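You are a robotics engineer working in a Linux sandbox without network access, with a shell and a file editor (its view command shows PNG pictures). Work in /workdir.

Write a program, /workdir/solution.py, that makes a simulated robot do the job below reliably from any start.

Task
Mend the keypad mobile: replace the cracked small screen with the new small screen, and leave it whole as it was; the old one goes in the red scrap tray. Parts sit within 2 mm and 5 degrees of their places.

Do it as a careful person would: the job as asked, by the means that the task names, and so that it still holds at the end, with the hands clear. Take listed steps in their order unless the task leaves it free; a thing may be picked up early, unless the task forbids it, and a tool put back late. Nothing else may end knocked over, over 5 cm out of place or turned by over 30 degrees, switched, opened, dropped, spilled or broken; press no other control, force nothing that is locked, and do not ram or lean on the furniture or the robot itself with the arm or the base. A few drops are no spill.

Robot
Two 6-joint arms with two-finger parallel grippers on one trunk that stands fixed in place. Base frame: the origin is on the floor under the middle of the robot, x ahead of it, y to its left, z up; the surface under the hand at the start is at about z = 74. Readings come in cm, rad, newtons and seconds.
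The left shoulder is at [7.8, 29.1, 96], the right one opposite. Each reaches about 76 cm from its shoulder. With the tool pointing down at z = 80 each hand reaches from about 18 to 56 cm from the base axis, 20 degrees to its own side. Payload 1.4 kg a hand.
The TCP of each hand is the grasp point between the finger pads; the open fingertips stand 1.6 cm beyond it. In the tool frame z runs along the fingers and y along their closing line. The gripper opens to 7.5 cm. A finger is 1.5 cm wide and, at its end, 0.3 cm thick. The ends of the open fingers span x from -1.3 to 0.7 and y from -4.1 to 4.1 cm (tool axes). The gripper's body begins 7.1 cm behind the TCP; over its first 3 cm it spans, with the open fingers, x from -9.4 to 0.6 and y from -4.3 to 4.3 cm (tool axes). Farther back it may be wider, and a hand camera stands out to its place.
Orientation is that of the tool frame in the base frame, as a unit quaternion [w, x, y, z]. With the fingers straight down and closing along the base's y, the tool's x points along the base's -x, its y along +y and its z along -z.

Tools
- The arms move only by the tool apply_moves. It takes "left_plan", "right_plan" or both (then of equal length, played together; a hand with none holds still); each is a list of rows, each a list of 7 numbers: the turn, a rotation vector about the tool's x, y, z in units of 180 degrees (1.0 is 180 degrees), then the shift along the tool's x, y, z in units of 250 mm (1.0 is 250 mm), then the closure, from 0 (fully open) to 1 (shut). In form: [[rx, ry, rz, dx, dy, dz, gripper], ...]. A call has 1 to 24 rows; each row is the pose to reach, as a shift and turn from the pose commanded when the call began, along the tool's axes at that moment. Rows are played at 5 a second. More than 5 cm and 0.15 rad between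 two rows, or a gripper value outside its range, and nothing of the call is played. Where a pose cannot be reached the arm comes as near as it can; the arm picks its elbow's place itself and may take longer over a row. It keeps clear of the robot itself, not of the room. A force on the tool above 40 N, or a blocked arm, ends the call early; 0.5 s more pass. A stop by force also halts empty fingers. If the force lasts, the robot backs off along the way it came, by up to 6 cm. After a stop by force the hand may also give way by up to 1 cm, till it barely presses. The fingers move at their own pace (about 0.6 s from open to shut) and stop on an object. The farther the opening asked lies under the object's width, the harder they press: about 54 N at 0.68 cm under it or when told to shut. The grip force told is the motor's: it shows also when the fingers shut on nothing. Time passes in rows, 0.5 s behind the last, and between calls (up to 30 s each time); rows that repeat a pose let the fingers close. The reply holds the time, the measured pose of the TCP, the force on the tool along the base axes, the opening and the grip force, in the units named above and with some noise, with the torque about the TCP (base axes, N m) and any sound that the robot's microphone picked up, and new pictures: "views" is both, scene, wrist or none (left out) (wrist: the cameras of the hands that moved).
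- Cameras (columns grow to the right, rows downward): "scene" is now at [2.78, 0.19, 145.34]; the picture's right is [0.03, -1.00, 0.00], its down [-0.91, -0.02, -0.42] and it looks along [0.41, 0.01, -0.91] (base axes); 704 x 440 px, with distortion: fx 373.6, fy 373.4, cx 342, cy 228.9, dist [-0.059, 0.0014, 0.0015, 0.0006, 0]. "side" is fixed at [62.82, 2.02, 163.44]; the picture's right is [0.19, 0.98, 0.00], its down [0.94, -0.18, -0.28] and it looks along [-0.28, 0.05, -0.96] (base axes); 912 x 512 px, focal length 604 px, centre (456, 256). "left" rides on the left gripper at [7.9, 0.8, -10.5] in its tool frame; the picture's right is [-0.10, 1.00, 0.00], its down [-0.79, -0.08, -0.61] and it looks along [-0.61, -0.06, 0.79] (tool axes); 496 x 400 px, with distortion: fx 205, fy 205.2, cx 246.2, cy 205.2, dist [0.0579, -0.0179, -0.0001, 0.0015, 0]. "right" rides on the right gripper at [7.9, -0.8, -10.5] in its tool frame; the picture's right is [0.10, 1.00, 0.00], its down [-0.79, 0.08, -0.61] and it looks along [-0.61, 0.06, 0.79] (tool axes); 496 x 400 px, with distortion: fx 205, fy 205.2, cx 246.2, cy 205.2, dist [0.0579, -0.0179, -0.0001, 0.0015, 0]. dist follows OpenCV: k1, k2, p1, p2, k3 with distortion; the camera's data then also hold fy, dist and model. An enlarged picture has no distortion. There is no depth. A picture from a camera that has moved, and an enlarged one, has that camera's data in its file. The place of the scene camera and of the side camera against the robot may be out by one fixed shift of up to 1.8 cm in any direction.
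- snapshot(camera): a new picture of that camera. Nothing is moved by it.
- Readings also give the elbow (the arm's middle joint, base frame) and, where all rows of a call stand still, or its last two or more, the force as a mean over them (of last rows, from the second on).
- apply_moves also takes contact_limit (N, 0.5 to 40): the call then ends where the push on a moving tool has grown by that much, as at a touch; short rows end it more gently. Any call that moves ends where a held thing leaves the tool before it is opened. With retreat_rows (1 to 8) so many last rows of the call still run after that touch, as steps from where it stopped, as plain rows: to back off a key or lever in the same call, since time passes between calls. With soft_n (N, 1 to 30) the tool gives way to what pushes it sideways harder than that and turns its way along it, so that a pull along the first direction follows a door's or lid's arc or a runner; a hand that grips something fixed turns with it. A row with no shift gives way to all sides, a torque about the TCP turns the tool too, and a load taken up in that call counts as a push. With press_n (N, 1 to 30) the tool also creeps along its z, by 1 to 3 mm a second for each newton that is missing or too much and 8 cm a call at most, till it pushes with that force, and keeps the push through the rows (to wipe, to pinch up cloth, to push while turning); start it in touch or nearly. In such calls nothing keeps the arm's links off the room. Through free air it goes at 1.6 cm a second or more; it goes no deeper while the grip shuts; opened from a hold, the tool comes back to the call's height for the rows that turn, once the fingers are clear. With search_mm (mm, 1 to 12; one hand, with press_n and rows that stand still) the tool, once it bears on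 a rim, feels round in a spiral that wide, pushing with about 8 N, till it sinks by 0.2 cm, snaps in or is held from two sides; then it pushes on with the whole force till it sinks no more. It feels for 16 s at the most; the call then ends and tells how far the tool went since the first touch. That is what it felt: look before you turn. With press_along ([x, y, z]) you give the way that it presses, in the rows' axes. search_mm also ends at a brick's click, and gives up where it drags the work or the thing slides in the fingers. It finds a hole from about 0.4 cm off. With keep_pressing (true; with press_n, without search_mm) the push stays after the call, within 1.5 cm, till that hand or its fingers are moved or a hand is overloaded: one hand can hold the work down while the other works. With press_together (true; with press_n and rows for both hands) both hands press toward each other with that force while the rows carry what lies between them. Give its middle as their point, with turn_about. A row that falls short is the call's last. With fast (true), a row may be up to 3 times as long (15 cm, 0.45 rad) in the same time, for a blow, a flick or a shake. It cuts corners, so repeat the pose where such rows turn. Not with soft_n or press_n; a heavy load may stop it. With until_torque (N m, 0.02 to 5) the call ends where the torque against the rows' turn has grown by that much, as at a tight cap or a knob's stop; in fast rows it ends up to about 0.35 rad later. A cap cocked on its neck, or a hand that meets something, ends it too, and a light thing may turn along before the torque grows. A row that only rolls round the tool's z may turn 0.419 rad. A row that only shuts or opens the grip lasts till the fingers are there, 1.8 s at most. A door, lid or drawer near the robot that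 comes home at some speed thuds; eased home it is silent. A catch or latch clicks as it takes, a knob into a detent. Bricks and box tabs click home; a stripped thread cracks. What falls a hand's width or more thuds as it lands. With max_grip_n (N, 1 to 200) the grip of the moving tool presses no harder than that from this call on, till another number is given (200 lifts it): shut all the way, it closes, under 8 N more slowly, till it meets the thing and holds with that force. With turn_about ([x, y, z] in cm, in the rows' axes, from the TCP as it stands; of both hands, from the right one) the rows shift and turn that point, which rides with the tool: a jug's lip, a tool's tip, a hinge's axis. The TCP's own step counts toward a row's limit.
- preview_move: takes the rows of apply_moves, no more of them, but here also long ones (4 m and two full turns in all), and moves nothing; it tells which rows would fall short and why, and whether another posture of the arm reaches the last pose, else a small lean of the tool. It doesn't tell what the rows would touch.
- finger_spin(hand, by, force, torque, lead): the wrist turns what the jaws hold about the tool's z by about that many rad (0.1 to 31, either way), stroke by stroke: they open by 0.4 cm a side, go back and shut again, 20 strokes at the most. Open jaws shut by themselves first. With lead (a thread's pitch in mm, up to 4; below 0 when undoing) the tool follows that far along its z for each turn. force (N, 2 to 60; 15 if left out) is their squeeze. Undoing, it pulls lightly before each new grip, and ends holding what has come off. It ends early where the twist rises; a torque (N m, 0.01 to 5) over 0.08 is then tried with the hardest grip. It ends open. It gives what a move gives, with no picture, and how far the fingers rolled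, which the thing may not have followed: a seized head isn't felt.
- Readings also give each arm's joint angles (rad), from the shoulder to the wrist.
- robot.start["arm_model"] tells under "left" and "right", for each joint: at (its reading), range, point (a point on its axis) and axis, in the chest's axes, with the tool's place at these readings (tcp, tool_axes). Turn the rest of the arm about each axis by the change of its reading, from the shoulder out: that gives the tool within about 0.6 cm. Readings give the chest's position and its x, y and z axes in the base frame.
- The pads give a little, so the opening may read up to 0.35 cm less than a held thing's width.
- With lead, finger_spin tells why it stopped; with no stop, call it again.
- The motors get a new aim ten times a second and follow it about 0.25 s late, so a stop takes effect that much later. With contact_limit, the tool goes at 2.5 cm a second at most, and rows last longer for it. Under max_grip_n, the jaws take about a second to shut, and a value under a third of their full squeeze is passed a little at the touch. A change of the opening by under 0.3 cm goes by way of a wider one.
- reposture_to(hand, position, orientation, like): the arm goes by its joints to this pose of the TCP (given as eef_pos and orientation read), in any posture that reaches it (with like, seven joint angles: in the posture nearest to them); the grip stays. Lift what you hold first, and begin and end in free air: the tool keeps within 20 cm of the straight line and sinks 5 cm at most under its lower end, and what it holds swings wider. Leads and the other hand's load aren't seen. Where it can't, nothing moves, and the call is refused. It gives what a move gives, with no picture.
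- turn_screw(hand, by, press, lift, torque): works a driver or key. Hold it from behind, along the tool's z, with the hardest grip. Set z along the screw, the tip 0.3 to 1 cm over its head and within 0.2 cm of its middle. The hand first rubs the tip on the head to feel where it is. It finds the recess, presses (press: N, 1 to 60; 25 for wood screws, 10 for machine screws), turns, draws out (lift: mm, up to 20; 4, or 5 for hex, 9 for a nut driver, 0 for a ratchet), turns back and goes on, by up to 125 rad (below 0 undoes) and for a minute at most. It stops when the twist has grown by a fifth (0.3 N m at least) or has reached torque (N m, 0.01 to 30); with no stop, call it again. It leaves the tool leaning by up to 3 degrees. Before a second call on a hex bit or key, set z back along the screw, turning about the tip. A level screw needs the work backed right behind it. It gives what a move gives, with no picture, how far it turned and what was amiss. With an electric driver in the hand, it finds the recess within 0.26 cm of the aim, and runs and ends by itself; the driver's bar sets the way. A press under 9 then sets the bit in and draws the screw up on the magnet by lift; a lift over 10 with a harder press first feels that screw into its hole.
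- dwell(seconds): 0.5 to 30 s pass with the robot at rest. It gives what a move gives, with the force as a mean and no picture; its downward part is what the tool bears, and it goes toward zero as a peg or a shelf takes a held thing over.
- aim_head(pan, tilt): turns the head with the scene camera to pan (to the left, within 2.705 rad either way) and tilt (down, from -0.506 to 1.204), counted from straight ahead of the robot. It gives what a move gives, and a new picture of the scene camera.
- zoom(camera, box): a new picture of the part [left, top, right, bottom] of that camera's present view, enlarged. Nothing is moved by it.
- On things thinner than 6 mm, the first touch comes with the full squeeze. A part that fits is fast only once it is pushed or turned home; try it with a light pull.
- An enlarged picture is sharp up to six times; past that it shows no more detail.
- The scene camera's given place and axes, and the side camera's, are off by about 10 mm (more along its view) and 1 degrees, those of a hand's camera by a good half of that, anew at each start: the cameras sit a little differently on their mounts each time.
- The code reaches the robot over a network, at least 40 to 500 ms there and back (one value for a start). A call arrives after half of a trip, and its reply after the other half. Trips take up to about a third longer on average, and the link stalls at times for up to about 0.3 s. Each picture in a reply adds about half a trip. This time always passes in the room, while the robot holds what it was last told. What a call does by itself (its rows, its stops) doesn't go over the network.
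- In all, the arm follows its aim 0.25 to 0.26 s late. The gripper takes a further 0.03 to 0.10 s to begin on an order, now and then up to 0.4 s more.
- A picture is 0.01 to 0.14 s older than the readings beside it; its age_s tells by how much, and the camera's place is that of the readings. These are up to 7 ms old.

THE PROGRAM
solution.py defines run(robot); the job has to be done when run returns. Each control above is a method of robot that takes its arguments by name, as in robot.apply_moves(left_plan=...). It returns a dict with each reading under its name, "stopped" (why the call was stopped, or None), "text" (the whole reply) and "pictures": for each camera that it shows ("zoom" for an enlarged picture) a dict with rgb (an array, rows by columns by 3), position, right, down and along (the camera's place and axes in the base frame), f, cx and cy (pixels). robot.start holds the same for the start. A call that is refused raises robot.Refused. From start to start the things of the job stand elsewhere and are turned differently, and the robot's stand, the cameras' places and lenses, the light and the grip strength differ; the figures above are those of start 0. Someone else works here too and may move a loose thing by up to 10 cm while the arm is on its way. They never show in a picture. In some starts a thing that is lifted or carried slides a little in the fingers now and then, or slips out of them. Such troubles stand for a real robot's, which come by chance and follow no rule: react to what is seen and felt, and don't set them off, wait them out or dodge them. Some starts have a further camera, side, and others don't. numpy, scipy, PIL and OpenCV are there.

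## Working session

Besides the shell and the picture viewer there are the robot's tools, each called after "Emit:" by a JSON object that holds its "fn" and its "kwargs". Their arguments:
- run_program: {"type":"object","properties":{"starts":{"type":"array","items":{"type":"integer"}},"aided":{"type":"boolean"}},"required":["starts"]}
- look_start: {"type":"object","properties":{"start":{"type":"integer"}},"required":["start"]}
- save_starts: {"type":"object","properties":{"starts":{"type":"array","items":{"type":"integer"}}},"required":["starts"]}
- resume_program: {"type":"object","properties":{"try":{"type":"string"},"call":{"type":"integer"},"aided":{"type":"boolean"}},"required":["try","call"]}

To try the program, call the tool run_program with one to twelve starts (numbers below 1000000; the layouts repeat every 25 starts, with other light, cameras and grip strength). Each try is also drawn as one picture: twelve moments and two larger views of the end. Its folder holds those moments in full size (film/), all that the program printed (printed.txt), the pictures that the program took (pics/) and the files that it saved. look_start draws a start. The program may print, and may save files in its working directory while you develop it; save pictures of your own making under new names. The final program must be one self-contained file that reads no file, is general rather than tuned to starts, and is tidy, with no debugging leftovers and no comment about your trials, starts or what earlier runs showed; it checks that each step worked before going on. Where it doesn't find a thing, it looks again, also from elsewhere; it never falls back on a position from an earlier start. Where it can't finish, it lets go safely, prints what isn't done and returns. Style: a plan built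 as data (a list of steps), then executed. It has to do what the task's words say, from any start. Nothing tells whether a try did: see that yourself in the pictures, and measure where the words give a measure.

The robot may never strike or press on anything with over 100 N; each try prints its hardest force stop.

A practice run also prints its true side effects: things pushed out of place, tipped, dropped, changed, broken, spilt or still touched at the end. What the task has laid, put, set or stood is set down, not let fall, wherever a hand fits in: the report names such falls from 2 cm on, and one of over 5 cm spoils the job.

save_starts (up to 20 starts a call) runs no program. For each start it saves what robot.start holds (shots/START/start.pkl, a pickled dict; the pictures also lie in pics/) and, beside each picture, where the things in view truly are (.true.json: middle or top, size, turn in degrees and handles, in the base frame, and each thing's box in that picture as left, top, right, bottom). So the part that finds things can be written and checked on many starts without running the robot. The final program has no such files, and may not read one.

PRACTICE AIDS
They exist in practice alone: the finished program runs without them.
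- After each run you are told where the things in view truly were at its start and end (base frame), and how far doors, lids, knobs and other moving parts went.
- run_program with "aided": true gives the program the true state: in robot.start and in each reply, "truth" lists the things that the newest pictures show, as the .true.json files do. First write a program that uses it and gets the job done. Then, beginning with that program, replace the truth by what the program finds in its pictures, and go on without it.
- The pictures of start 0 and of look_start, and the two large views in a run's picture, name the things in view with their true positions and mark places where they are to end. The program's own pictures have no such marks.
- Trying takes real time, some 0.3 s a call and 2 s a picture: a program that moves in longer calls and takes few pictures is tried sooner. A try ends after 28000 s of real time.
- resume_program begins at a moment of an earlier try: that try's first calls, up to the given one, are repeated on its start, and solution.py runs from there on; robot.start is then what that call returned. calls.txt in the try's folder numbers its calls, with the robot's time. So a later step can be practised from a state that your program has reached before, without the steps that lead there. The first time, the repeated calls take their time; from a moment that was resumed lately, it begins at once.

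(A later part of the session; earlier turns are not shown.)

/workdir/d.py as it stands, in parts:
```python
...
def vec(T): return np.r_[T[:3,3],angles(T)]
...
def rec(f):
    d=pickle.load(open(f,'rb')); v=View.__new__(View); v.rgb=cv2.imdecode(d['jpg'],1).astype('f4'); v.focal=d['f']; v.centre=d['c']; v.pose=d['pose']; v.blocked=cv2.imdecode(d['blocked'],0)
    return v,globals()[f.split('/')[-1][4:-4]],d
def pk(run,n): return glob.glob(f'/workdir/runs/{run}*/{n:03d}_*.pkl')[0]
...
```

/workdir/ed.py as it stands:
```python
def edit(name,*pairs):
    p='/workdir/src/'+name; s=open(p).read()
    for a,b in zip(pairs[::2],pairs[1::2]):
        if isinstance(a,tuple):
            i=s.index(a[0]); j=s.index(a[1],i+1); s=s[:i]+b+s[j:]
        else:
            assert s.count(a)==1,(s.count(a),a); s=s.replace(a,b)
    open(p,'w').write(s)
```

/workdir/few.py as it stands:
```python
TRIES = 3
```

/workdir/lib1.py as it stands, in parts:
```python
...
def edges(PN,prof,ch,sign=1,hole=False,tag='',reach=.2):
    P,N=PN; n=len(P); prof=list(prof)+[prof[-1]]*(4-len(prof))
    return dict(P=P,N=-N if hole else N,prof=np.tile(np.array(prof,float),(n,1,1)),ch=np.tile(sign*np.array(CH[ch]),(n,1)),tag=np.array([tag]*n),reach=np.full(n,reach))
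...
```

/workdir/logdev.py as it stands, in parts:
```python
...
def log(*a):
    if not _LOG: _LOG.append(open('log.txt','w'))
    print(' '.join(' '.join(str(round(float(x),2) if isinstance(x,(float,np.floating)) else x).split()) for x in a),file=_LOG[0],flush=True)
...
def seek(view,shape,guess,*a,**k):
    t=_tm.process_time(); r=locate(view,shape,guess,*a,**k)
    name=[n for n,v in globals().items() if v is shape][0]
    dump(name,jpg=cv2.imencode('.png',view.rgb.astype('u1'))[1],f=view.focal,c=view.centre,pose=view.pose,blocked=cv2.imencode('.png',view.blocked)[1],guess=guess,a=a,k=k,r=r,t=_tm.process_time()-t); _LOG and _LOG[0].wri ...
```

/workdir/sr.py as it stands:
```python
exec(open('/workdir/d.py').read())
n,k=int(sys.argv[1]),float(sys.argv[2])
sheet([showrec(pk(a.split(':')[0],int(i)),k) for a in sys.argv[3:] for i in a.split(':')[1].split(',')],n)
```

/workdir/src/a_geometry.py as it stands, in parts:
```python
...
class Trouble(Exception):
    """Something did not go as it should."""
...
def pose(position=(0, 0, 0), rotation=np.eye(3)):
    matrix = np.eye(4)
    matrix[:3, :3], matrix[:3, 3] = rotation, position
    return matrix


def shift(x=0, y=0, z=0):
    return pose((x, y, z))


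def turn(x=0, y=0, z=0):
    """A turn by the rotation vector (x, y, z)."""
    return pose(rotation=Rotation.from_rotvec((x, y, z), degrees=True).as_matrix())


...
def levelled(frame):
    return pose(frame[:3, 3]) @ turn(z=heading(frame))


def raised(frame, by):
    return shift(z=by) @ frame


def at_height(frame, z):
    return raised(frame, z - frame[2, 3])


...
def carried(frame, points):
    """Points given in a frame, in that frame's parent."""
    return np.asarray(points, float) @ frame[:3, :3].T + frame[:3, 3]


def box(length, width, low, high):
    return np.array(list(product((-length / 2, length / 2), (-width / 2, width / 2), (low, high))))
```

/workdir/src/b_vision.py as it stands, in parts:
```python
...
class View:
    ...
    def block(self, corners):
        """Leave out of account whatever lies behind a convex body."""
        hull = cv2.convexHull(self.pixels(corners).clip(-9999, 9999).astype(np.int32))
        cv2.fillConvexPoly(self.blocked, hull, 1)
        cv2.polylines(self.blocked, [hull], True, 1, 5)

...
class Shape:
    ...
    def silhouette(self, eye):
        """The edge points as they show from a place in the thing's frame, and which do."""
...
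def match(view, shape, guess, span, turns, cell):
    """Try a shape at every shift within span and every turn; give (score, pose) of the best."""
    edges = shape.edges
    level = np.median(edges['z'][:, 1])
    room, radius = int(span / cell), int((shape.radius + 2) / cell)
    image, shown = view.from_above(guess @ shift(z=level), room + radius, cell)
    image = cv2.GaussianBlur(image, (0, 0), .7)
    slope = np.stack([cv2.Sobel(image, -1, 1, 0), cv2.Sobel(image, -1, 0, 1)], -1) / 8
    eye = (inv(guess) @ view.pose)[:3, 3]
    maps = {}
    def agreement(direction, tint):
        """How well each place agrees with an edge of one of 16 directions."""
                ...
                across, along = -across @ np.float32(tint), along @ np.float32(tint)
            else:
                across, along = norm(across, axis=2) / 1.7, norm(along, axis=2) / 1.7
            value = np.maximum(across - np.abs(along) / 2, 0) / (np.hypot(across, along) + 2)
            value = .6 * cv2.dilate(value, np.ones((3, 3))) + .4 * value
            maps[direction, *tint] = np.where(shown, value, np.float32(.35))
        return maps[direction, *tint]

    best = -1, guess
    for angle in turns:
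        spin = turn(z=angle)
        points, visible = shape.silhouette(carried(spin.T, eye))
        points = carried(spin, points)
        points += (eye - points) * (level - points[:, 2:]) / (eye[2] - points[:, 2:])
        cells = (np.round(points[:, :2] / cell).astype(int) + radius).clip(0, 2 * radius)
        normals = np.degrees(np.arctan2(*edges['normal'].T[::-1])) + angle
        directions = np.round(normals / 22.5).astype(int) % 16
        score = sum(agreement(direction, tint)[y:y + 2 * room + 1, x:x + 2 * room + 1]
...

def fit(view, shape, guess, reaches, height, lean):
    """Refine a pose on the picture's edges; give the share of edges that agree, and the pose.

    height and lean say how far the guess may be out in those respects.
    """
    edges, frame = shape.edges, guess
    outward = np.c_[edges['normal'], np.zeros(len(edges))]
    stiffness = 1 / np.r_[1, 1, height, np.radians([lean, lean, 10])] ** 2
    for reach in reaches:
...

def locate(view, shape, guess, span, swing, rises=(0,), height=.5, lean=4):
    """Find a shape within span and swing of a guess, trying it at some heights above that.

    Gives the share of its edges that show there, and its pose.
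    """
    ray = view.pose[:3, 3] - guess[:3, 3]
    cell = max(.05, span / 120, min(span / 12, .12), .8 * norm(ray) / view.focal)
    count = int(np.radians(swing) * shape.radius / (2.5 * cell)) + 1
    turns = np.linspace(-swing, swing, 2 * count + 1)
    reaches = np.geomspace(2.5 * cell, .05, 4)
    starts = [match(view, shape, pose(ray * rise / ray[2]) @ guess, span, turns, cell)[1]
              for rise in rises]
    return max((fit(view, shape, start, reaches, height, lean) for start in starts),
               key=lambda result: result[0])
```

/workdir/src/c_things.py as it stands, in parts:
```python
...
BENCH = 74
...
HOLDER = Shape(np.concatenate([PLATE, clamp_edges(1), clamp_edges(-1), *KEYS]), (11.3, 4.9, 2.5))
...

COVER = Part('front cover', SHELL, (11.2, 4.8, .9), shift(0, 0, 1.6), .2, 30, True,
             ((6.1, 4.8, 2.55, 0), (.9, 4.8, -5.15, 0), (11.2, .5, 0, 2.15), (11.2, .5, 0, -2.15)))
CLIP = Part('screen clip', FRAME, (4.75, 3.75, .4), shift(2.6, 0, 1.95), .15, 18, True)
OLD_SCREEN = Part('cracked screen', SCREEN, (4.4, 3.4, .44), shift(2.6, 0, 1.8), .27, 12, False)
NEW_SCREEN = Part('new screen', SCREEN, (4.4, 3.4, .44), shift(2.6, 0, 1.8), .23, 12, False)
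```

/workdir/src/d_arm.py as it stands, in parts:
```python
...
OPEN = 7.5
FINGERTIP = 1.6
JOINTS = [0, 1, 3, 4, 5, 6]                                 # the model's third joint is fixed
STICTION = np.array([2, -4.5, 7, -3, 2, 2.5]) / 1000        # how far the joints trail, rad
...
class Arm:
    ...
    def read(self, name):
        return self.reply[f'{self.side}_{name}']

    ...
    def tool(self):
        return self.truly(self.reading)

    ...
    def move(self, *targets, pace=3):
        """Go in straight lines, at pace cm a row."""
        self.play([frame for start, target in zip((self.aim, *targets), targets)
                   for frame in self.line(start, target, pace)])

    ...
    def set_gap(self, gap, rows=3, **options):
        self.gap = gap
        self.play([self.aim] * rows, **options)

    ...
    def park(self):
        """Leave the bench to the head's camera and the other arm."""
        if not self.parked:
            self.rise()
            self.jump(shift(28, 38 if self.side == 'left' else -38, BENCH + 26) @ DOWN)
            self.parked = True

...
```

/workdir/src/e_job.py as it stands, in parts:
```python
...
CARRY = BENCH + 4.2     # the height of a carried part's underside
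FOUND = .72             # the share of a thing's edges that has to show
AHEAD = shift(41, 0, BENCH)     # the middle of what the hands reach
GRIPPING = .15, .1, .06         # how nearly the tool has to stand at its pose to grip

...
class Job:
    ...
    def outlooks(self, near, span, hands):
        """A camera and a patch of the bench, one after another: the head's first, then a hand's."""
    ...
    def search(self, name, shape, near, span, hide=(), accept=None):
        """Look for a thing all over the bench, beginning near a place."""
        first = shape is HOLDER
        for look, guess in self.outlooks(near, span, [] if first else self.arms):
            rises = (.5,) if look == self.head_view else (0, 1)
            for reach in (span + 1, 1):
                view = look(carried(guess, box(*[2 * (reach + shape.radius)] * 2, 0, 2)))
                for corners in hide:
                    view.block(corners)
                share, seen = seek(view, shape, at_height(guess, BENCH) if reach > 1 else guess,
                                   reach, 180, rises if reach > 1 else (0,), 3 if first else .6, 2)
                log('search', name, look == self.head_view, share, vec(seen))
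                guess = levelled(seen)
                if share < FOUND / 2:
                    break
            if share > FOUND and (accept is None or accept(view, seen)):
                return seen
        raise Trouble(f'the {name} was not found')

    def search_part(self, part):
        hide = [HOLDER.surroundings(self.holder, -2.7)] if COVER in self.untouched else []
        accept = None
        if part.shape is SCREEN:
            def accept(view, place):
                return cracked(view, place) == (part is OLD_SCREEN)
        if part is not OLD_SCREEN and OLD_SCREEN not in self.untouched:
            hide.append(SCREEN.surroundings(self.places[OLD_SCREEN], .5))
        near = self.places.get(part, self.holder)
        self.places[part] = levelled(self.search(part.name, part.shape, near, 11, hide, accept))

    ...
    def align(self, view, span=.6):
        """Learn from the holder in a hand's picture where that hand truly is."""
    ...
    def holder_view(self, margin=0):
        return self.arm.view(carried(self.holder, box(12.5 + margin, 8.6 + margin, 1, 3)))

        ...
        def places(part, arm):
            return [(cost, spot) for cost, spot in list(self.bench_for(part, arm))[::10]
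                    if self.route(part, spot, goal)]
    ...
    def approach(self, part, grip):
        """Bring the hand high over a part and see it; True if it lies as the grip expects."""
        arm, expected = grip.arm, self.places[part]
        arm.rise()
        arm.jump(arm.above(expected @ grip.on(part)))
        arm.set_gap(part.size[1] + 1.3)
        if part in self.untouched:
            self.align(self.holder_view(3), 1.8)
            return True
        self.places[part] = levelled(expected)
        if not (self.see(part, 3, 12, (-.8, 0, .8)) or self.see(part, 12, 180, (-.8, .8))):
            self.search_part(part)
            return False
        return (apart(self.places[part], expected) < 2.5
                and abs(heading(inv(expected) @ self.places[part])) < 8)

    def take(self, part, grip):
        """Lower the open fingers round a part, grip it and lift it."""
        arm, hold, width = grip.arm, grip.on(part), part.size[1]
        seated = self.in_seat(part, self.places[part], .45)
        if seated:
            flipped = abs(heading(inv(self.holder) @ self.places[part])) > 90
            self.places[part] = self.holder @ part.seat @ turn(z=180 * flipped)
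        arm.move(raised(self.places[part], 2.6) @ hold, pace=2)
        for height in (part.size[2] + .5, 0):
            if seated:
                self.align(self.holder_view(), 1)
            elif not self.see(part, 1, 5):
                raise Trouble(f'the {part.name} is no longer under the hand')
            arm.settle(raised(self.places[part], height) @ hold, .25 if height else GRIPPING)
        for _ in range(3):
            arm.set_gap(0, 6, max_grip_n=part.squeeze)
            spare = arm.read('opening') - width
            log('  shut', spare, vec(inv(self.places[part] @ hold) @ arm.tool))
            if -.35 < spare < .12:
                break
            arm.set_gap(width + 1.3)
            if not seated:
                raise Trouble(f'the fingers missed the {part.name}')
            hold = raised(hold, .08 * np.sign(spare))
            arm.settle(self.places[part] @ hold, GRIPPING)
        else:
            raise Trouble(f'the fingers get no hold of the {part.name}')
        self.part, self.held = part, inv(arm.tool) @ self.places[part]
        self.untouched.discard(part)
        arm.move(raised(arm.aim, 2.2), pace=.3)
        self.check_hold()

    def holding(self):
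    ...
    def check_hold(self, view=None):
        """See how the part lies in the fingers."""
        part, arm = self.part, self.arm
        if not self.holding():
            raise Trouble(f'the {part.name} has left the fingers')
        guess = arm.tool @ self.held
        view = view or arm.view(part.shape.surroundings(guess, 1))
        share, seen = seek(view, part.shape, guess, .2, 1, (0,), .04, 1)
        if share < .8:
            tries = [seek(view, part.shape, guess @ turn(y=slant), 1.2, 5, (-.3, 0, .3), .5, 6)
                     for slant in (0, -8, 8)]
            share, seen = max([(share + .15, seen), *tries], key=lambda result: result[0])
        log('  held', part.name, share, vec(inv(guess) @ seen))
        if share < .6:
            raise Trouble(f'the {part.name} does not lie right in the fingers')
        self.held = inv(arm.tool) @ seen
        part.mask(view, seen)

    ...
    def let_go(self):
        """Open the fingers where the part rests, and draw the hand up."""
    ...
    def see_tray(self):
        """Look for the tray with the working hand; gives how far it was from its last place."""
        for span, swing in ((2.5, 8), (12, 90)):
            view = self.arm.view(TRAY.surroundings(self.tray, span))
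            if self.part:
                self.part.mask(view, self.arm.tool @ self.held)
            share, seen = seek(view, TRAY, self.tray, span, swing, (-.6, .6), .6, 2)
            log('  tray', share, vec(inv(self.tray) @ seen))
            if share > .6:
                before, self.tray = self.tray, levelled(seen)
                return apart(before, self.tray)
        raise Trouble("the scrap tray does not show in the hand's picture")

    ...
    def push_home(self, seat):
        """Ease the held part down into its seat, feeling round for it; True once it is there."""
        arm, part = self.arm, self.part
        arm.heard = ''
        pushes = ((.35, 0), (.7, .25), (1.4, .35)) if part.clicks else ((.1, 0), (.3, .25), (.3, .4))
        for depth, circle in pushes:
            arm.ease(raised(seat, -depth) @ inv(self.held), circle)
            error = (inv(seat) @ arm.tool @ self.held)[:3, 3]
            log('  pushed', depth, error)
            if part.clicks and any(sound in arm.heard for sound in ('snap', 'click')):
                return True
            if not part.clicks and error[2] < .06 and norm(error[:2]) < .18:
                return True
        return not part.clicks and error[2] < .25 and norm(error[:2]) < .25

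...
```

```bash
cd /workdir; grep -v "settle" runs/017_start215/log.txt | cut -c1-170 | head -190
```

```text
==== find the mobile and the scrap tray
#1 search mobile True 0.85 [43.79 7.87 72.57 0.01 0.47 45.02]
#2 search mobile True 0.88 [43.75 7.83 72.58 0.03 0.57 45.04]
#3 search scrap tray True 0.99 [ 52.42 -1.52 73.87 -0.81 0.77 -134.91]
#4 search scrap tray True 0.99 [52.1 -1.56 74.18 0.21 0.18 45.13]
==== measure the nearer hand
mount [ 0.2 -0.3 -0.9 -0.23 -0.25 -0.18] 0.9
#5 #6 align 0.9 [ 2.94 -1.09 0.12 -2.09 0.33 2.08]
bias [-2.18 -2.18 -0.09] [ 1.71 1.24 -2.08]
==== find the new screen
#7 search new screen True 0.13 [ 42.54 9.79 74.48 -0. -0.01 -45.02]
#8 search new screen True 0.04 [ 53.09 2.49 74.48 -0. 0.05 -44.4 ]
#9 search new screen True 0.99 [23.8 4.83 74.96 -0.24 -0.63 50.05]
#10 search new screen True 1.0 [23.72 4.8 75.21 -0.31 0.27 50. ]
cracks 0.0
==== take off the front cover
grip front cover left 0 0 True
#12 #13 align 0.93 [ 0.02 -0.06 0. -0.09 -0.17 0.06]
#14 align 0.93 [-0.01 -0.03 -0.07 -0.08 -0.03 -0.15]
#15 align 0.93 [-0.09 -0.01 0.05 0.06 -0.11 -0.05]
shut -0.11 [ 0.02 -0.06 -0.02 0.12 0.08 -0.03]
heard pop
#16 held front cover 0.94 [-0.07 -0.06 0.01 -0.14 0.06 0.06]
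carry [34. -3. 74. 0. 0. 45.04]
#17 held front cover 0.98 [-0. 0. 0. 0.17 -0.03 -0. ]
touch -0.6 [2. 1.79 1.36 1.09 0.83 0.5 0.28 0.19 0.17] [0.2, 0.6, 2.8]
#18 #19 see front cover 0.96 [0.01 0.01 0.01 0.36 0.69 0.04]
==== take off the screen clip
grip screen clip left 0 0 True
#21 #22 align 0.98 [ 0.13 -0.01 -0.01 -0.1 -0.01 0.15]
#23 align 0.98 [-0.02 0.02 -0.05 0.02 0.07 -0.11]
#24 align 0.98 [-0.06 -0.01 0.04 0.05 -0.05 0.09]
shut -0.04 [-0.08 -0.04 -0.11 -0.17 0.08 -0. ]
heard pop
TROUBLE stopped in row 8 (left hand): the held thing left the tool; the commanded pose is now the measured one
#25 search mobile True 0.78 [43.85 7.58 72.84 0.24 0.17 45.19]
#26 search mobile True 0.83 [43.84 7.54 72.8 -0.14 0.75 45.05]
#27 search scrap tray True 0.99 [52.7 -1.73 73.8 0.94 0.79 45.08]
#28 search scrap tray True 0.97 [ 52.44 -1.77 74.03 -0.06 0.16 -134.9 ]
grip screen clip left 0 0 True
mount [ 0.24 -0.29 -0.93 -0.31 -0.27 -0.15] 1.01
#30 #31 align 0.99 [ 0.02 0.35 0.04 0.01 -0.01 -0.08]
bias [-1.85 -2.31 -0.12] [ 1.58 1.56 -2.01]
grip screen clip left 0 0 True
#32 #33 see screen clip 0.97 [ 0.2 -0.1 1.18 -4.31 -0.43 -0.52]
#34 align 0.98 [-0.04 -0.1 0.02 -0.06 -0.09 -0.09]
#35 align 0.99 [ 0.01 0.07 0. 0.08 -0.02 -0.02]
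shut -0.05 [ 0. -0.02 -0.01 -0.21 0.05 0.18]
#36 held screen clip 0.81 [ 0.07 0.01 0.02 0.12 -0.28 -0.02]
carry [42. -6. 74. 0. 0. 45.06]
#37 held screen clip 0.93 [ 0.02 -0.02 -0.01 -0.48 -0.46 -0.17]
touch -0.6 [2.13 1.81 1.57 1.22 1.02 0.68 0.28 0.14 0.11] [1.8, -0.5, 3.0]
#38 #39 see screen clip 0.93 [ 0.03 0.02 -0.09 -0.33 -0.28 -0.03]
==== put the cracked screen in the scrap tray
grip cracked screen left 180 0 True
#41 #42 align 0.8 [-0.19 -0. -0. 0.13 0.19 -0.01]
#43 align 0.87 [-0.05 -0.04 -0.01 -0.09 0.19 0.09]
#44 align 0.76 [-0.03 -0.03 0.06 -0.01 0.03 -0.01]
shut -0.05 [-0.04 0. -0.01 -0.05 0.02 0. ]
#45 held cracked screen 0.99 [-0.05 -0.02 -0.02 0.05 -0.1 -0.17]
carry [51.56 -1.67 74.76 -6.88 -4.48 44.98]
#46 tray 0.54 [ 0.54 0.53 -0.52 0.09 -0.22 -0.06]
#47 tray 0.56 [ 0.5 0.64 -0.6 -0.01 -0.06 -0.04]
TROUBLE the scrap tray does not show in the hand's picture
carry [ 37. -11. 74. 0. 0. 20.06]
touch -0.9 [1.97 1.68 1.47 1.14 0.78 0.52 0.34 0.09 0.06 0.06] [-3.5, 3.1, 3.1]
#48 search mobile True 0.83 [43.57 8.16 72.81 0.19 0.36 45. ]
#49 search mobile True 0.86 [43.61 8.14 72.62 0.25 0.58 45.04]
#50 search scrap tray True 1.0 [ 52.4 -1.24 73.81 -1.1 0.95 -135. ]
#51 search scrap tray True 0.99 [ 52.04 -1.28 74.11 -0.22 0.07 -134.92]
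grip cracked screen left 180 0 True
mount [ 0.27 -0.3 -0.97 -0.33 -0.22 -0.18] 1.01
#53 #54 align 0.99 [ 0.24 -0.42 -0.07 0.05 -0.34 0.14]
bias [-2.2 -1.83 -0.18] [ 1.49 1.51 -2.12]
grip cracked screen left 180 0 True
#55 #56 see cracked screen 0.99 [-0.46 0.25 0.06 -0.53 1.28 -0.06]
#57 see cracked screen 0.96 [ 0.11 0.06 0.02 0.06 -0.04 -0.05]
#58 see cracked screen 0.95 [ 0.04 -0.02 0.08 -0.07 0.02 0.13]
shut -0.06 [ 0.02 0.1 -0.03 0.1 0.05 -0.15]
#59 held cracked screen 0.94 [ 0.01 -0.11 -0. 0.03 -0.12 0.01]
carry [51.15 -1.18 74.76 -6.64 -4.76 40.3 ]
#60 tray 0.9 [ 0.42 0.29 0.16 0.68 -0.03 0.05]
carry [51.07 -1.66 74.92 -6.68 -4.7 40.3 ]
#61 held cracked screen 0.99 [ 0. 0. 0. 0.08 -0.02 -0.01]
touch -1.2 [ 1.98 1.95 1.55 1.27 0.92 0.52 0.27 0.05 -0.23 -0.24 -0.28] [-0.7, 0.6, 2.6]
#62 tray 0.5 [ 0.23 0.37 -0.51 0.19 -0.68 -0.28]
#63 tray 0.94 [ 0.13 0.08 0.12 0.64 0.29 -0.11]
#64 #65 see cracked screen 0.99 [-0.1 -0.02 -0.08 -0.42 0.38 -0.29]
==== put in the new screen
grip new screen left 0 0 True
#67 #68 see new screen 1.0 [-0.32 0.2 -0.19 0.42 1.09 -0.12]
#69 see new screen 1.0 [-0.09 -0.01 0.06 -0.05 0.02 -0.02]
#70 see new screen 1.0 [ 0.1 -0.02 0.04 -0.11 -0.09 0.02]
shut -0.06 [ 0.02 -0.05 -0.02 0.05 -0.18 -0.12]
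#71 held new screen 1.0 [-0.06 -0.04 0.02 -1.39 -0.37 0.02]
carry [44.69 9.79 75.8 0. 0. 45.04]
#72 #73 #74 #75 held new screen 0.9 [-0.01 -0.01 -0. -0.07 0.08 0.05]
#76 #77 align 0.99 [-0.04 0.02 -0.05 -0.02 -0.05 -0.08]
#78 align 0.99 [-0.03 -0.12 0.05 -0.06 -0.09 -0.08]
ease [0.03 0. 0.1 ] [0.0, 0.9, 0.8]
pushed 0.1 [ 0.03 -0.03 -0. ]
#79 align 0.98 [-0.06 0.04 0.05 0.03 0.05 0.04]
#80 seated 0.99 [ 0.05 -0.04 -0.04 0.23 0.03 -0.07]
==== click on the screen clip
grip screen clip left 0 0 True
#82 #83 see screen clip 0.98 [ 0.2 0.6 -0.08 0.01 -0.08 0.33]
#84 see screen clip 0.02 [-1.02 -1.19 0. 0.02 -0.07 -6.99]
TROUBLE the screen clip is no longer under the hand
#85 search mobile True 0.83 [43.76 7.86 72.6 0.28 -0.02 45.16]
#86 search mobile True 0.86 [43.71 7.82 72.65 0.03 0.65 45.04]
#87 search scrap tray True 0.99 [52.46 -1.53 73.84 0.63 0.57 45.06]
#88 search scrap tray True 0.99 [ 52.15 -1.57 74.13 -0.14 0.31 -134.89]
grip screen clip left 0 0 True
mount [ 0.21 -0.28 -0.89 -0.27 -0.32 -0.14] 0.98
#90 #91 align 0.99 [ 0.26 0.3 -0.17 -0.13 0.12 0.04]
bias [-2.09 -2.17 -0.06] [ 1.64 1.61 -2.03]
grip screen clip left 0 0 True
#92 #93 see screen clip 0.21 [-3.68 -3.53 0.79 -0.09 0.47 3.09]
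#94 #95 see screen clip 0.63 [-6.04 7.5 -1.13 0.45 0.11 0.08]
#96 search screen clip True 0.41 [ 41.96 6.07 74.57 0.51 -0.18 -133.05]
#97 search screen clip True 0.44 [ 41.24 5.97 74.87 -0.48 -1.96 135.28]
#98 search screen clip True 0.35 [31.39 -4.81 74.54 -0.17 -0.33 41.24]
#99 search screen clip True 0.28 [ 33.09 -17.28 74.51 0.05 -0.21 44.84]
#100 search screen clip True 0.68 [ 45.46 9.76 75.05 1.91 -0.17 -134.95]
#101 search screen clip True 0.52 [45.11 9.34 75.44 -0.62 -0.1 44.93]
#102 search screen clip True 0.37 [ 51.86 -6.35 74.5 0.01 0.16 -44.84]
#103 search screen clip True 0.33 [ 51.85 -6.36 74.48 -0.04 0.1 -45.06]
#104 search screen clip True 0.05 [ 20.4 -29.95 74.5 0.1 -0.09 -135.08]
#105 search screen clip True 0.17 [24.49 27.31 74.48 -0.07 0.23 43.06]
#106 search screen clip True 0.18 [ 58.64 -36.42 74.5 -0.01 0.02 35.91]
#107 search screen clip True 0.27 [ 68.64 22.08 74.46 -1.32 -0.2 -148.65]
#108 search screen clip True 0.41 [ 31.37 33.8 74.64 0.61 1.17 137.7 ]
#109 search screen clip True 0.3 [ 31.38 33.78 75. 1.17 -0.11 -44.89]
#110 search screen clip True 0.38 [ 23.72 38.41 74.38 -0.37 0.12 -46.92]
#111 search screen clip True 0.26 [ 23.29 38.39 74.36 0.31 0.4 133.16]
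#112 search screen clip True 0.35 [56.87 29.36 74.52 -0.02 0.89 26.54]
#113 search screen clip False 0.66 [ 41.67 -10.82 74.95 0.16 0.61 -153.07]
#114 search screen clip False 0.53 [ 41.5 -10.93 75.29 0.87 -2.15 -155.5 ]
#115 search screen clip False 0.47 [ 37.04 6.28 73.82 -0.6 0.2 -132.42]
#116 search screen clip False 0.37 [ 37.15 6.23 73.58 -1.55 -1.01 -135.8 ]
#117 search screen clip False 0.91 [ 43.4 -11.6 73.4 -0.23 0.63 23.81]
#118 search screen clip False 0.83 [ 43.4 -11.57 73.59 -0.8 0.29 23.59]
grip screen clip left 180 -14 True
#119 #120 see screen clip 0.98 [-1.16 0.13 0.46 -0.78 1.32 1.48]
#121 see screen clip 0.93 [ 0.09 -0.02 0.03 -0.1 -0.22 0.3 ]
#122 see screen clip 0.78 [ 0. 0. 0.03 0.41 -0.8 -0.27]
shut -0.04 [-0.05 -0.05 -0.16 -0.25 0.38 -0.01]
#123 #124 #125 #126 held screen clip 0.93 [ 0.06 0.02 -0.02 -0.06 -0.42 0.05]
carry [44.81 9.51 75.95 0. 0. 45.04]
#127 #128 #129 #130 held screen clip 0.9 [ 0. 0.01 -0.01 -0.23 -0.07 0.17]
#131 #132 align 0.81 [-0.34 -0.24 0.05 -0.42 0.14 -0.02]
#133 align 0.8 [-0.09 -0.07 0. 0.09 0.05 -0.24]
heard snap
ease [-0.03 0.03 0.25] [-1.1, -1.4, 1.3]
pushed 0.35 [-0. 0.04 -0.1 ]
#134 align 0.89 [-0.01 -0. 0.06 -0.03 0.03 0.17]
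#135 seated 0.82 [ 0.01 -0. 0.02 -0.42 -0.17 -0.23]
==== click on the front cover
grip front cover left 0 0 True
#137 #138 see front cover 0.98 [ 0.34 0.28 -0.2 0.54 0.6 0.07]
#139 see front cover 0.96 [ 0.08 -0.05 0.03 0.02 -0.15 -0.02]
#140 see front cover 0.98 [-0.08 -0.02 0. 0.21 -0.06 -0.05]
shut -0.09 [ 0. 0.01 0. -0.11 -0.14 0.15]
#141 held front cover 0.98 [ 0.05 0.02 0.02 -0.14 -0.05 -0.12]
carry [42.97 7.67 75.6 0. 0. 45.04]
#142 held front cover 0.94 [-0.01 -0. 0.01 -0.15 0.11 -0.02]
#143 #144 align 0.82 [ 0.32 0.27 -0.12 0.43 -0.37 -0.06]
#145 align 0.89 [-0.02 -0.01 0.02 -0.05 -0.02 0.02]
ease [ 0.03 -0.11 0.41] [2.3, -0.8, 2.6]
pushed 0.35 [-0.06 -0.1 0.06]
heard snap
ease [-0. -0.14 0.55] [-1.0, 2.0, 2.0]
pushed 0.7 [-0.11 -0.11 -0.15]
#146 align 0.91 [ 0.04 -0.04 0.08 -0.03 0.15 -0.1 ]
#147 seated 0.94 [ 0.01 -0. -0.01 0.04 0.05 0.14]
```

```bash
cd /workdir; ls runs/017_start215 | grep -v pkl; ls runs/017_start215/film; ls runs/017_start215/pics | head -20; cat cat.py; cat runs/017_start215/printed.txt | head -30
```

```text
calls.txt
film
film.png
log.txt
pics
printed.txt
solution.py
00_0s.png
01_24s.png
02_65s.png
03_86s.png
04_113s.png
05_154s.png
06_192s.png
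07_269s.png
08_337s.png
09_410s.png
10_570s.png
11_627s.png
000_left.json
000_left.png
000_right.json
000_right.png
000_scene.json
000_scene.png
000_side.json
000_side.png
003_scene.json
003_scene.png
004_zoom.json
004_zoom.png
005_zoom.json
005_zoom.png
007_zoom.json
007_zoom.png
008_zoom.json
008_zoom.png
012_zoom.json
012_zoom.png
import sys,cv2,numpy as np
out,n=sys.argv[1],int(sys.argv[2]); sc=float(sys.argv[3])
ims=[]
for f in sys.argv[4:]:
    im=cv2.imread(f)
    if sc!=1: im=cv2.resize(im,None,fx=sc,fy=sc,interpolation=cv2.INTER_AREA if sc<1 else cv2.INTER_CUBIC)
    cv2.putText(im,f.split('/')[-1][:-4],(3,14),0,.45,(0,255,255),1); ims.append(im)
H=max(i.shape[0] for i in ims);W=max(i.shape[1] for i in ims)
ims=[np.pad(i,((0,H-i.shape[0]),(0,W-i.shape[1]),(0,0))) for i in ims]
while len(ims)%n: ims.append(ims[0]*0)
cv2.imwrite(out,np.vstack([np.hstack(ims[i:i+n]) for i in range(0,len(ims),n)]))
Trouble: stopped in row 8 (left hand): the held thing left the tool; the commanded pose is now the measured one
Trouble: the scrap tray does not show in the hand's picture
Trouble: the screen clip is no longer under the hand
```

```bash
cd /workdir; python3 sr.py 3 0.8 017_start215:83,84,95,98,113,117
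```

```text
(no output)
```

View /workdir/v/a.png

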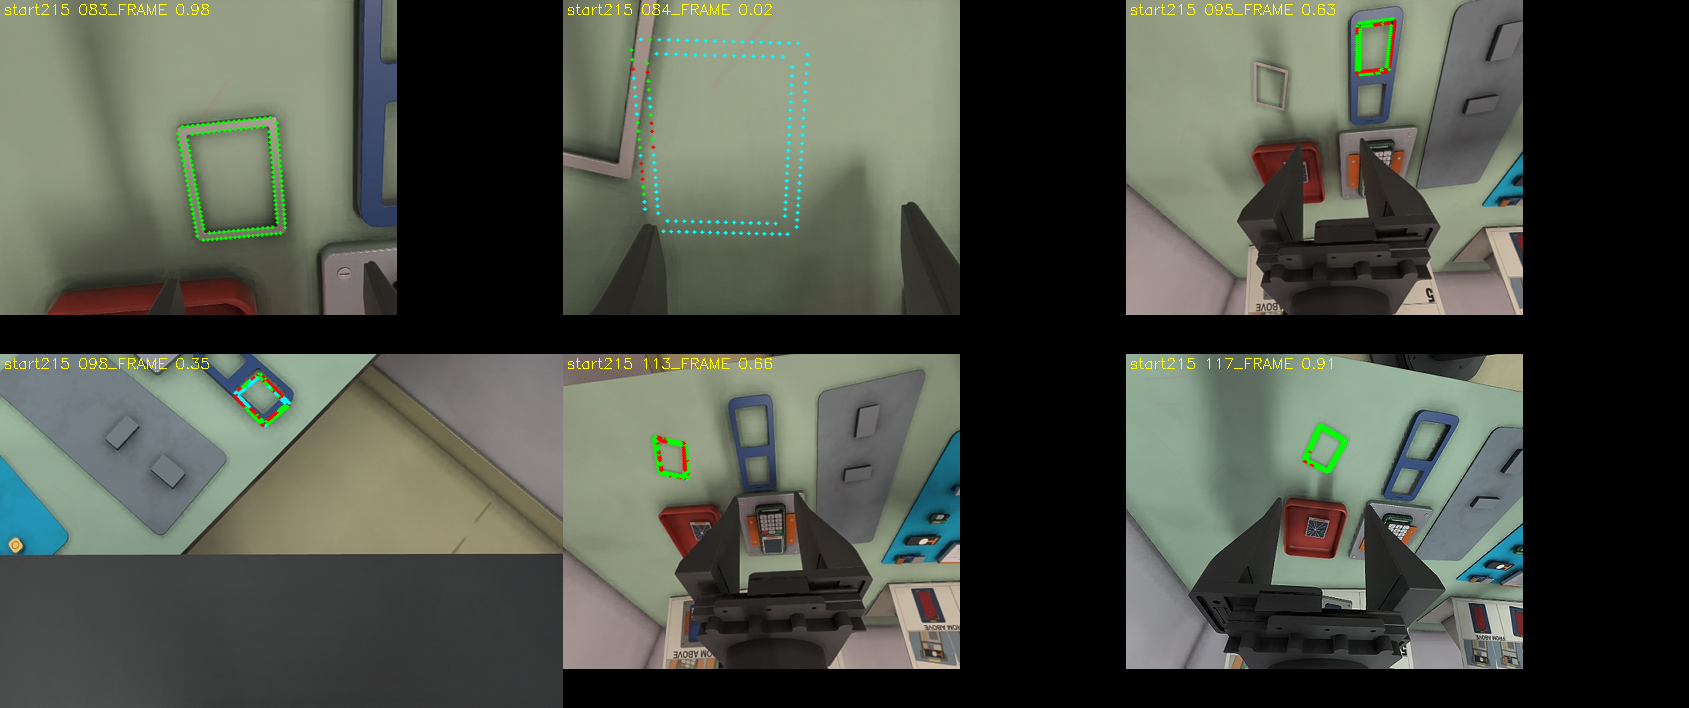

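```bash
cd /workdir; cp -r src src_017; cat > t.py <<'EOF'
exec(open('/workdir/ed.py').read())
edit('b_vision.py',
'''    """Try a shape at every shift within span and every turn; give (score, pose) of the best."""''',
'''    """Try a shape at every shift within span and at every turn; give the likeliest poses."""''',
('''    best = -1, guess
    for angle in turns:''','''def fit(view'''),
'''    def scores(angle):
        spin = turn(z=angle)
        points, visible = shape.silhouette(carried(spin.T, eye))
        points = carried(spin, points)
        points += (eye - points) * (level - points[:, 2:]) / (eye[2] - points[:, 2:])
        cells = (np.round(points[:, :2] / cell).astype(int) + radius).clip(0, 2 * radius)
        normals = np.degrees(np.arctan2(*edges['normal'].T[::-1])) + angle
        directions = np.round(normals / 22.5).astype(int) % 16
        return sum(agreement(direction, tint)[y:y + 2 * room + 1, x:x + 2 * room + 1]
                   for (x, y), direction, tint
                   in zip(cells[visible], directions[visible], edges['tint'][visible])
                   ) / np.float32(visible.sum())

    table = np.array([scores(angle) for angle in turns])
    best = table.max(0)
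    for _ in range(min(1 + int(span / 1.5), 6)):
        x, y = cv2.minMaxLoc(best)[3]
        cv2.circle(best, (x, y), int(shape.radius / 2 / cell), 0, -1)
        yield (guess @ shift((x - room) * cell, (y - room) * cell)
               @ turn(z=turns[table[:, y, x].argmax()]))


''',
'''    starts = [match(view, shape, pose(ray * rise / ray[2]) @ guess, span, turns, cell)[1]
              for rise in rises]
    return max((fit(view, shape, start, reaches, height, lean) for start in starts),
               key=lambda result: result[0])''',
'''    return max((fit(view, shape, start, reaches, height, lean) for rise in rises
                for start in match(view, shape, pose(ray * rise / ray[2]) @ guess, span, turns, cell)),
               key=lambda result: result[0])''')
EOF
python3 t.py; cat > t.py <<'EOF'
exec(open('/workdir/d.py').read())
for n in (93,95,96,98,100,113,115,117):
    v,sh,d=rec(pk('017_start215',n)); t=time.time(); r=locate(v,sh,d['guess'],*d['a'],**d['k']); print(n,d['a'],round(d['r'][0],2),vec(d['r'][1])[:3],'->',round(r[0],2),vec(r[1]),round(time.time()-t,1))
for n in (92,94):
    v,sh,d=rec(pk('017_start215',n)); t=time.time(); r=locate(v,sh,d['guess'],*d['a'],**d['k']); print(n,d['a'],round(d['r'][0],2),vec(d['r'][1])[:3],'->',round(r[0],2),vec(r[1]),round(time.time()-t,1))
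EOF
python3 t.py
```

```text
93 (0.4, 4, (-0.3, 0, 0.3)) 0.21 [ 41.624 -10.62   74.791] -> 0.21 [ 41.624 -10.62   74.791  -0.267   0.408  48.426] 0.5
95 (0.4, 4, (-0.3, 0, 0.3)) 0.63 [32.115 -4.539 72.866] -> 0.63 [32.115 -4.539 72.866  0.381  0.281 45.415] 0.2
96 (12, 180, (0.5,), 0.6, 2) 0.41 [41.958  6.073 74.574] -> 0.52 [  42.071  -10.833   74.359   -0.695    0.334 -154.643] 1.3
98 (12, 180, (0.5,), 0.6, 2) 0.35 [31.388 -4.806 74.539] -> 0.35 [31.388 -4.806 74.539 -0.167 -0.327 41.239] 1.2
100 (12, 180, (0.5,), 0.6, 2) 0.68 [45.461  9.758 75.049] -> 0.68 [  45.461    9.758   75.049    1.905   -0.168 -134.955] 1.3
113 (12, 180, (0, 1), 0.6, 2) 0.66 [ 41.673 -10.818  74.949] -> 0.66 [  41.673  -10.818   74.949    0.164    0.608 -153.072] 2.6
115 (12, 180, (0, 1), 0.6, 2) 0.47 [37.04   6.277 73.817] -> 0.47 [  37.04     6.277   73.817   -0.596    0.203 -132.422] 2.6
117 (12, 180, (0, 1), 0.6, 2) 0.91 [ 43.398 -11.6    73.402] -> 0.91 [ 43.398 -11.6    73.402  -0.228   0.629  23.805] 2.6
92 (3, 12, (-0.8, 0, 0.8)) 0.06 [ 41.513 -10.042  74.801] -> 0.08 [39.817 -3.427 74.786  0.207  0.093 51.437] 0.7
94 (12, 180, (-0.8, 0.8)) 0.6 [32.172 -4.58  73.195] -> 0.96 [ 42.683 -11.296  73.723  -0.363  -1.145  25.517] 2.7
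```

```bash
cd /workdir; cat > t.py <<'EOF'
exec(open('/workdir/ed.py').read())
edit('b_vision.py',
'''    return max((fit(view, shape, start, reaches, height, lean) for rise in rises
                for start in match(view, shape, pose(ray * rise / ray[2]) @ guess, span, turns, cell)),
               key=lambda result: result[0])''',
'''    starts = [start for rise in rises
              for start in match(view, shape, pose(ray * rise / ray[2]) @ guess, span, turns, cell)]
    return surest(fit(view, shape, start, reaches, height, lean) for start in starts)''',
'''def locate(view''','''def surest(results):
    return max(results, key=lambda result: result[0])


def locate(view''')
edit('c_things.py',
"shift(0, 0, 1.6), .2, 30, True","shift(0, 0, 1.6), .15, 35, True",
"shift(2.6, 0, 1.95), .15, 18, True","shift(2.6, 0, 1.95), .14, 28, True",
"shift(2.6, 0, 1.8), .27, 12, False","shift(2.6, 0, 1.8), .2, 18, False",
"shift(2.6, 0, 1.8), .23, 12, False","shift(2.6, 0, 1.8), .2, 18, False")
edit('d_arm.py',"FINGERTIP = 1.6\n","FINGERTIP = 1.69\n",
"38 if self.side == 'left' else -38","34 if self.side == 'left' else -34")
edit('e_job.py',
'''FOUND = .72             # the share of a thing's edges that has to show
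''','''FOUND = .72             # the share of a thing's edges that has to show
SURE = .8               # the share at which there is no need to look further
''',
('''        first = shape is HOLDER
''','''    def search_part'''),
'''        first = shape is HOLDER
        best = FOUND, None
        for look, guess in self.outlooks(near, span, [] if first else self.arms):
            guess = at_height(guess, BENCH)
            for reach, rises in ((span + 1, (0, 1)), (1, (-.4, 0, .4))):
                view = look(carried(guess, box(*[2 * (reach + shape.radius)] * 2, 0, 2)))
                for corners in hide:
                    view.block(corners)
                share, seen = seek(view, shape, guess, reach, 180, rises, 3 if first else .6, 2)
                log('search', name, look == self.head_view, share, vec(seen))
                guess = levelled(seen)
                if share < FOUND / 2:
                    break
            if share > best[0] and (accept is None or accept(view, seen)):
                best = share, seen
            if best[0] > SURE:
                break
        if best[1] is None:
            raise Trouble(f'the {name} was not found')
        return best[1]

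''',
'''            share, seen = max([(share + .15, seen), *tries], key=lambda result: result[0])''',
'''            share, seen = surest([(share + .15, seen), *tries])''',
'''        self.untouched.discard(part)
        arm.move(raised(arm.aim, 2.2), pace=.3)
        self.check_hold()
''','''        self.lift()
        self.check_hold()

    def lift(self):
        """Draw the gripped part straight up, ever harder, till it has come free."""
        arm, part = self.arm, self.part
        start, low = arm.aim, arm.tool[2, 3]
        for height in np.arange(2.2, 7, .9):
            arm.move(raised(start, height), pace=.3)
            log('  lift', height, arm.tool[2, 3] - low, arm.read('force'), arm.read('opening'))
            if arm.tool[2, 3] - low > 1.2:
                return
        arm.move(start, pace=.5)
        self.let_go()
        raise Trouble(f'the {part.name} does not come off')
''',
'''            if seated:
                self.align(self.holder_view(), 1)
            elif''','''            if seated:
                view = self.holder_view()
                self.align(view, 1)
                log('  there', part.name, seek(view, part.shape, self.places[part], .4, 4, (0,), .1, 2)[0])
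            elif''',
'''        for _ in range(3):
            arm.set_gap(0, 6''','''        self.untouched.discard(part)
        for _ in range(3):
            arm.set_gap(0, 6''',
"span, swing, (-.6, .6), .6, 2)","span, swing, (-.6, -.3, 0, .3, .6), .6, 2)",
'''((.1, 0), (.3, .25), (.3, .4))''','''((.15, 0), (.35, .2))''',
'''error[2] < .06 and norm(error[:2]) < .18''','''error[2] < .08 and norm(error[:2]) < .18''',
'''            self.align(self.holder_view(3), 1.8)
''','''            view = self.holder_view(3)
            self.align(view, 1.8)
            log('  there', part.name, seek(view, part.shape, self.places[part], .4, 4, (0,), .1, 2)[0])
''')
EOF
python3 t.py; python3 make.py dev few.py
```

```text
(no output)
```

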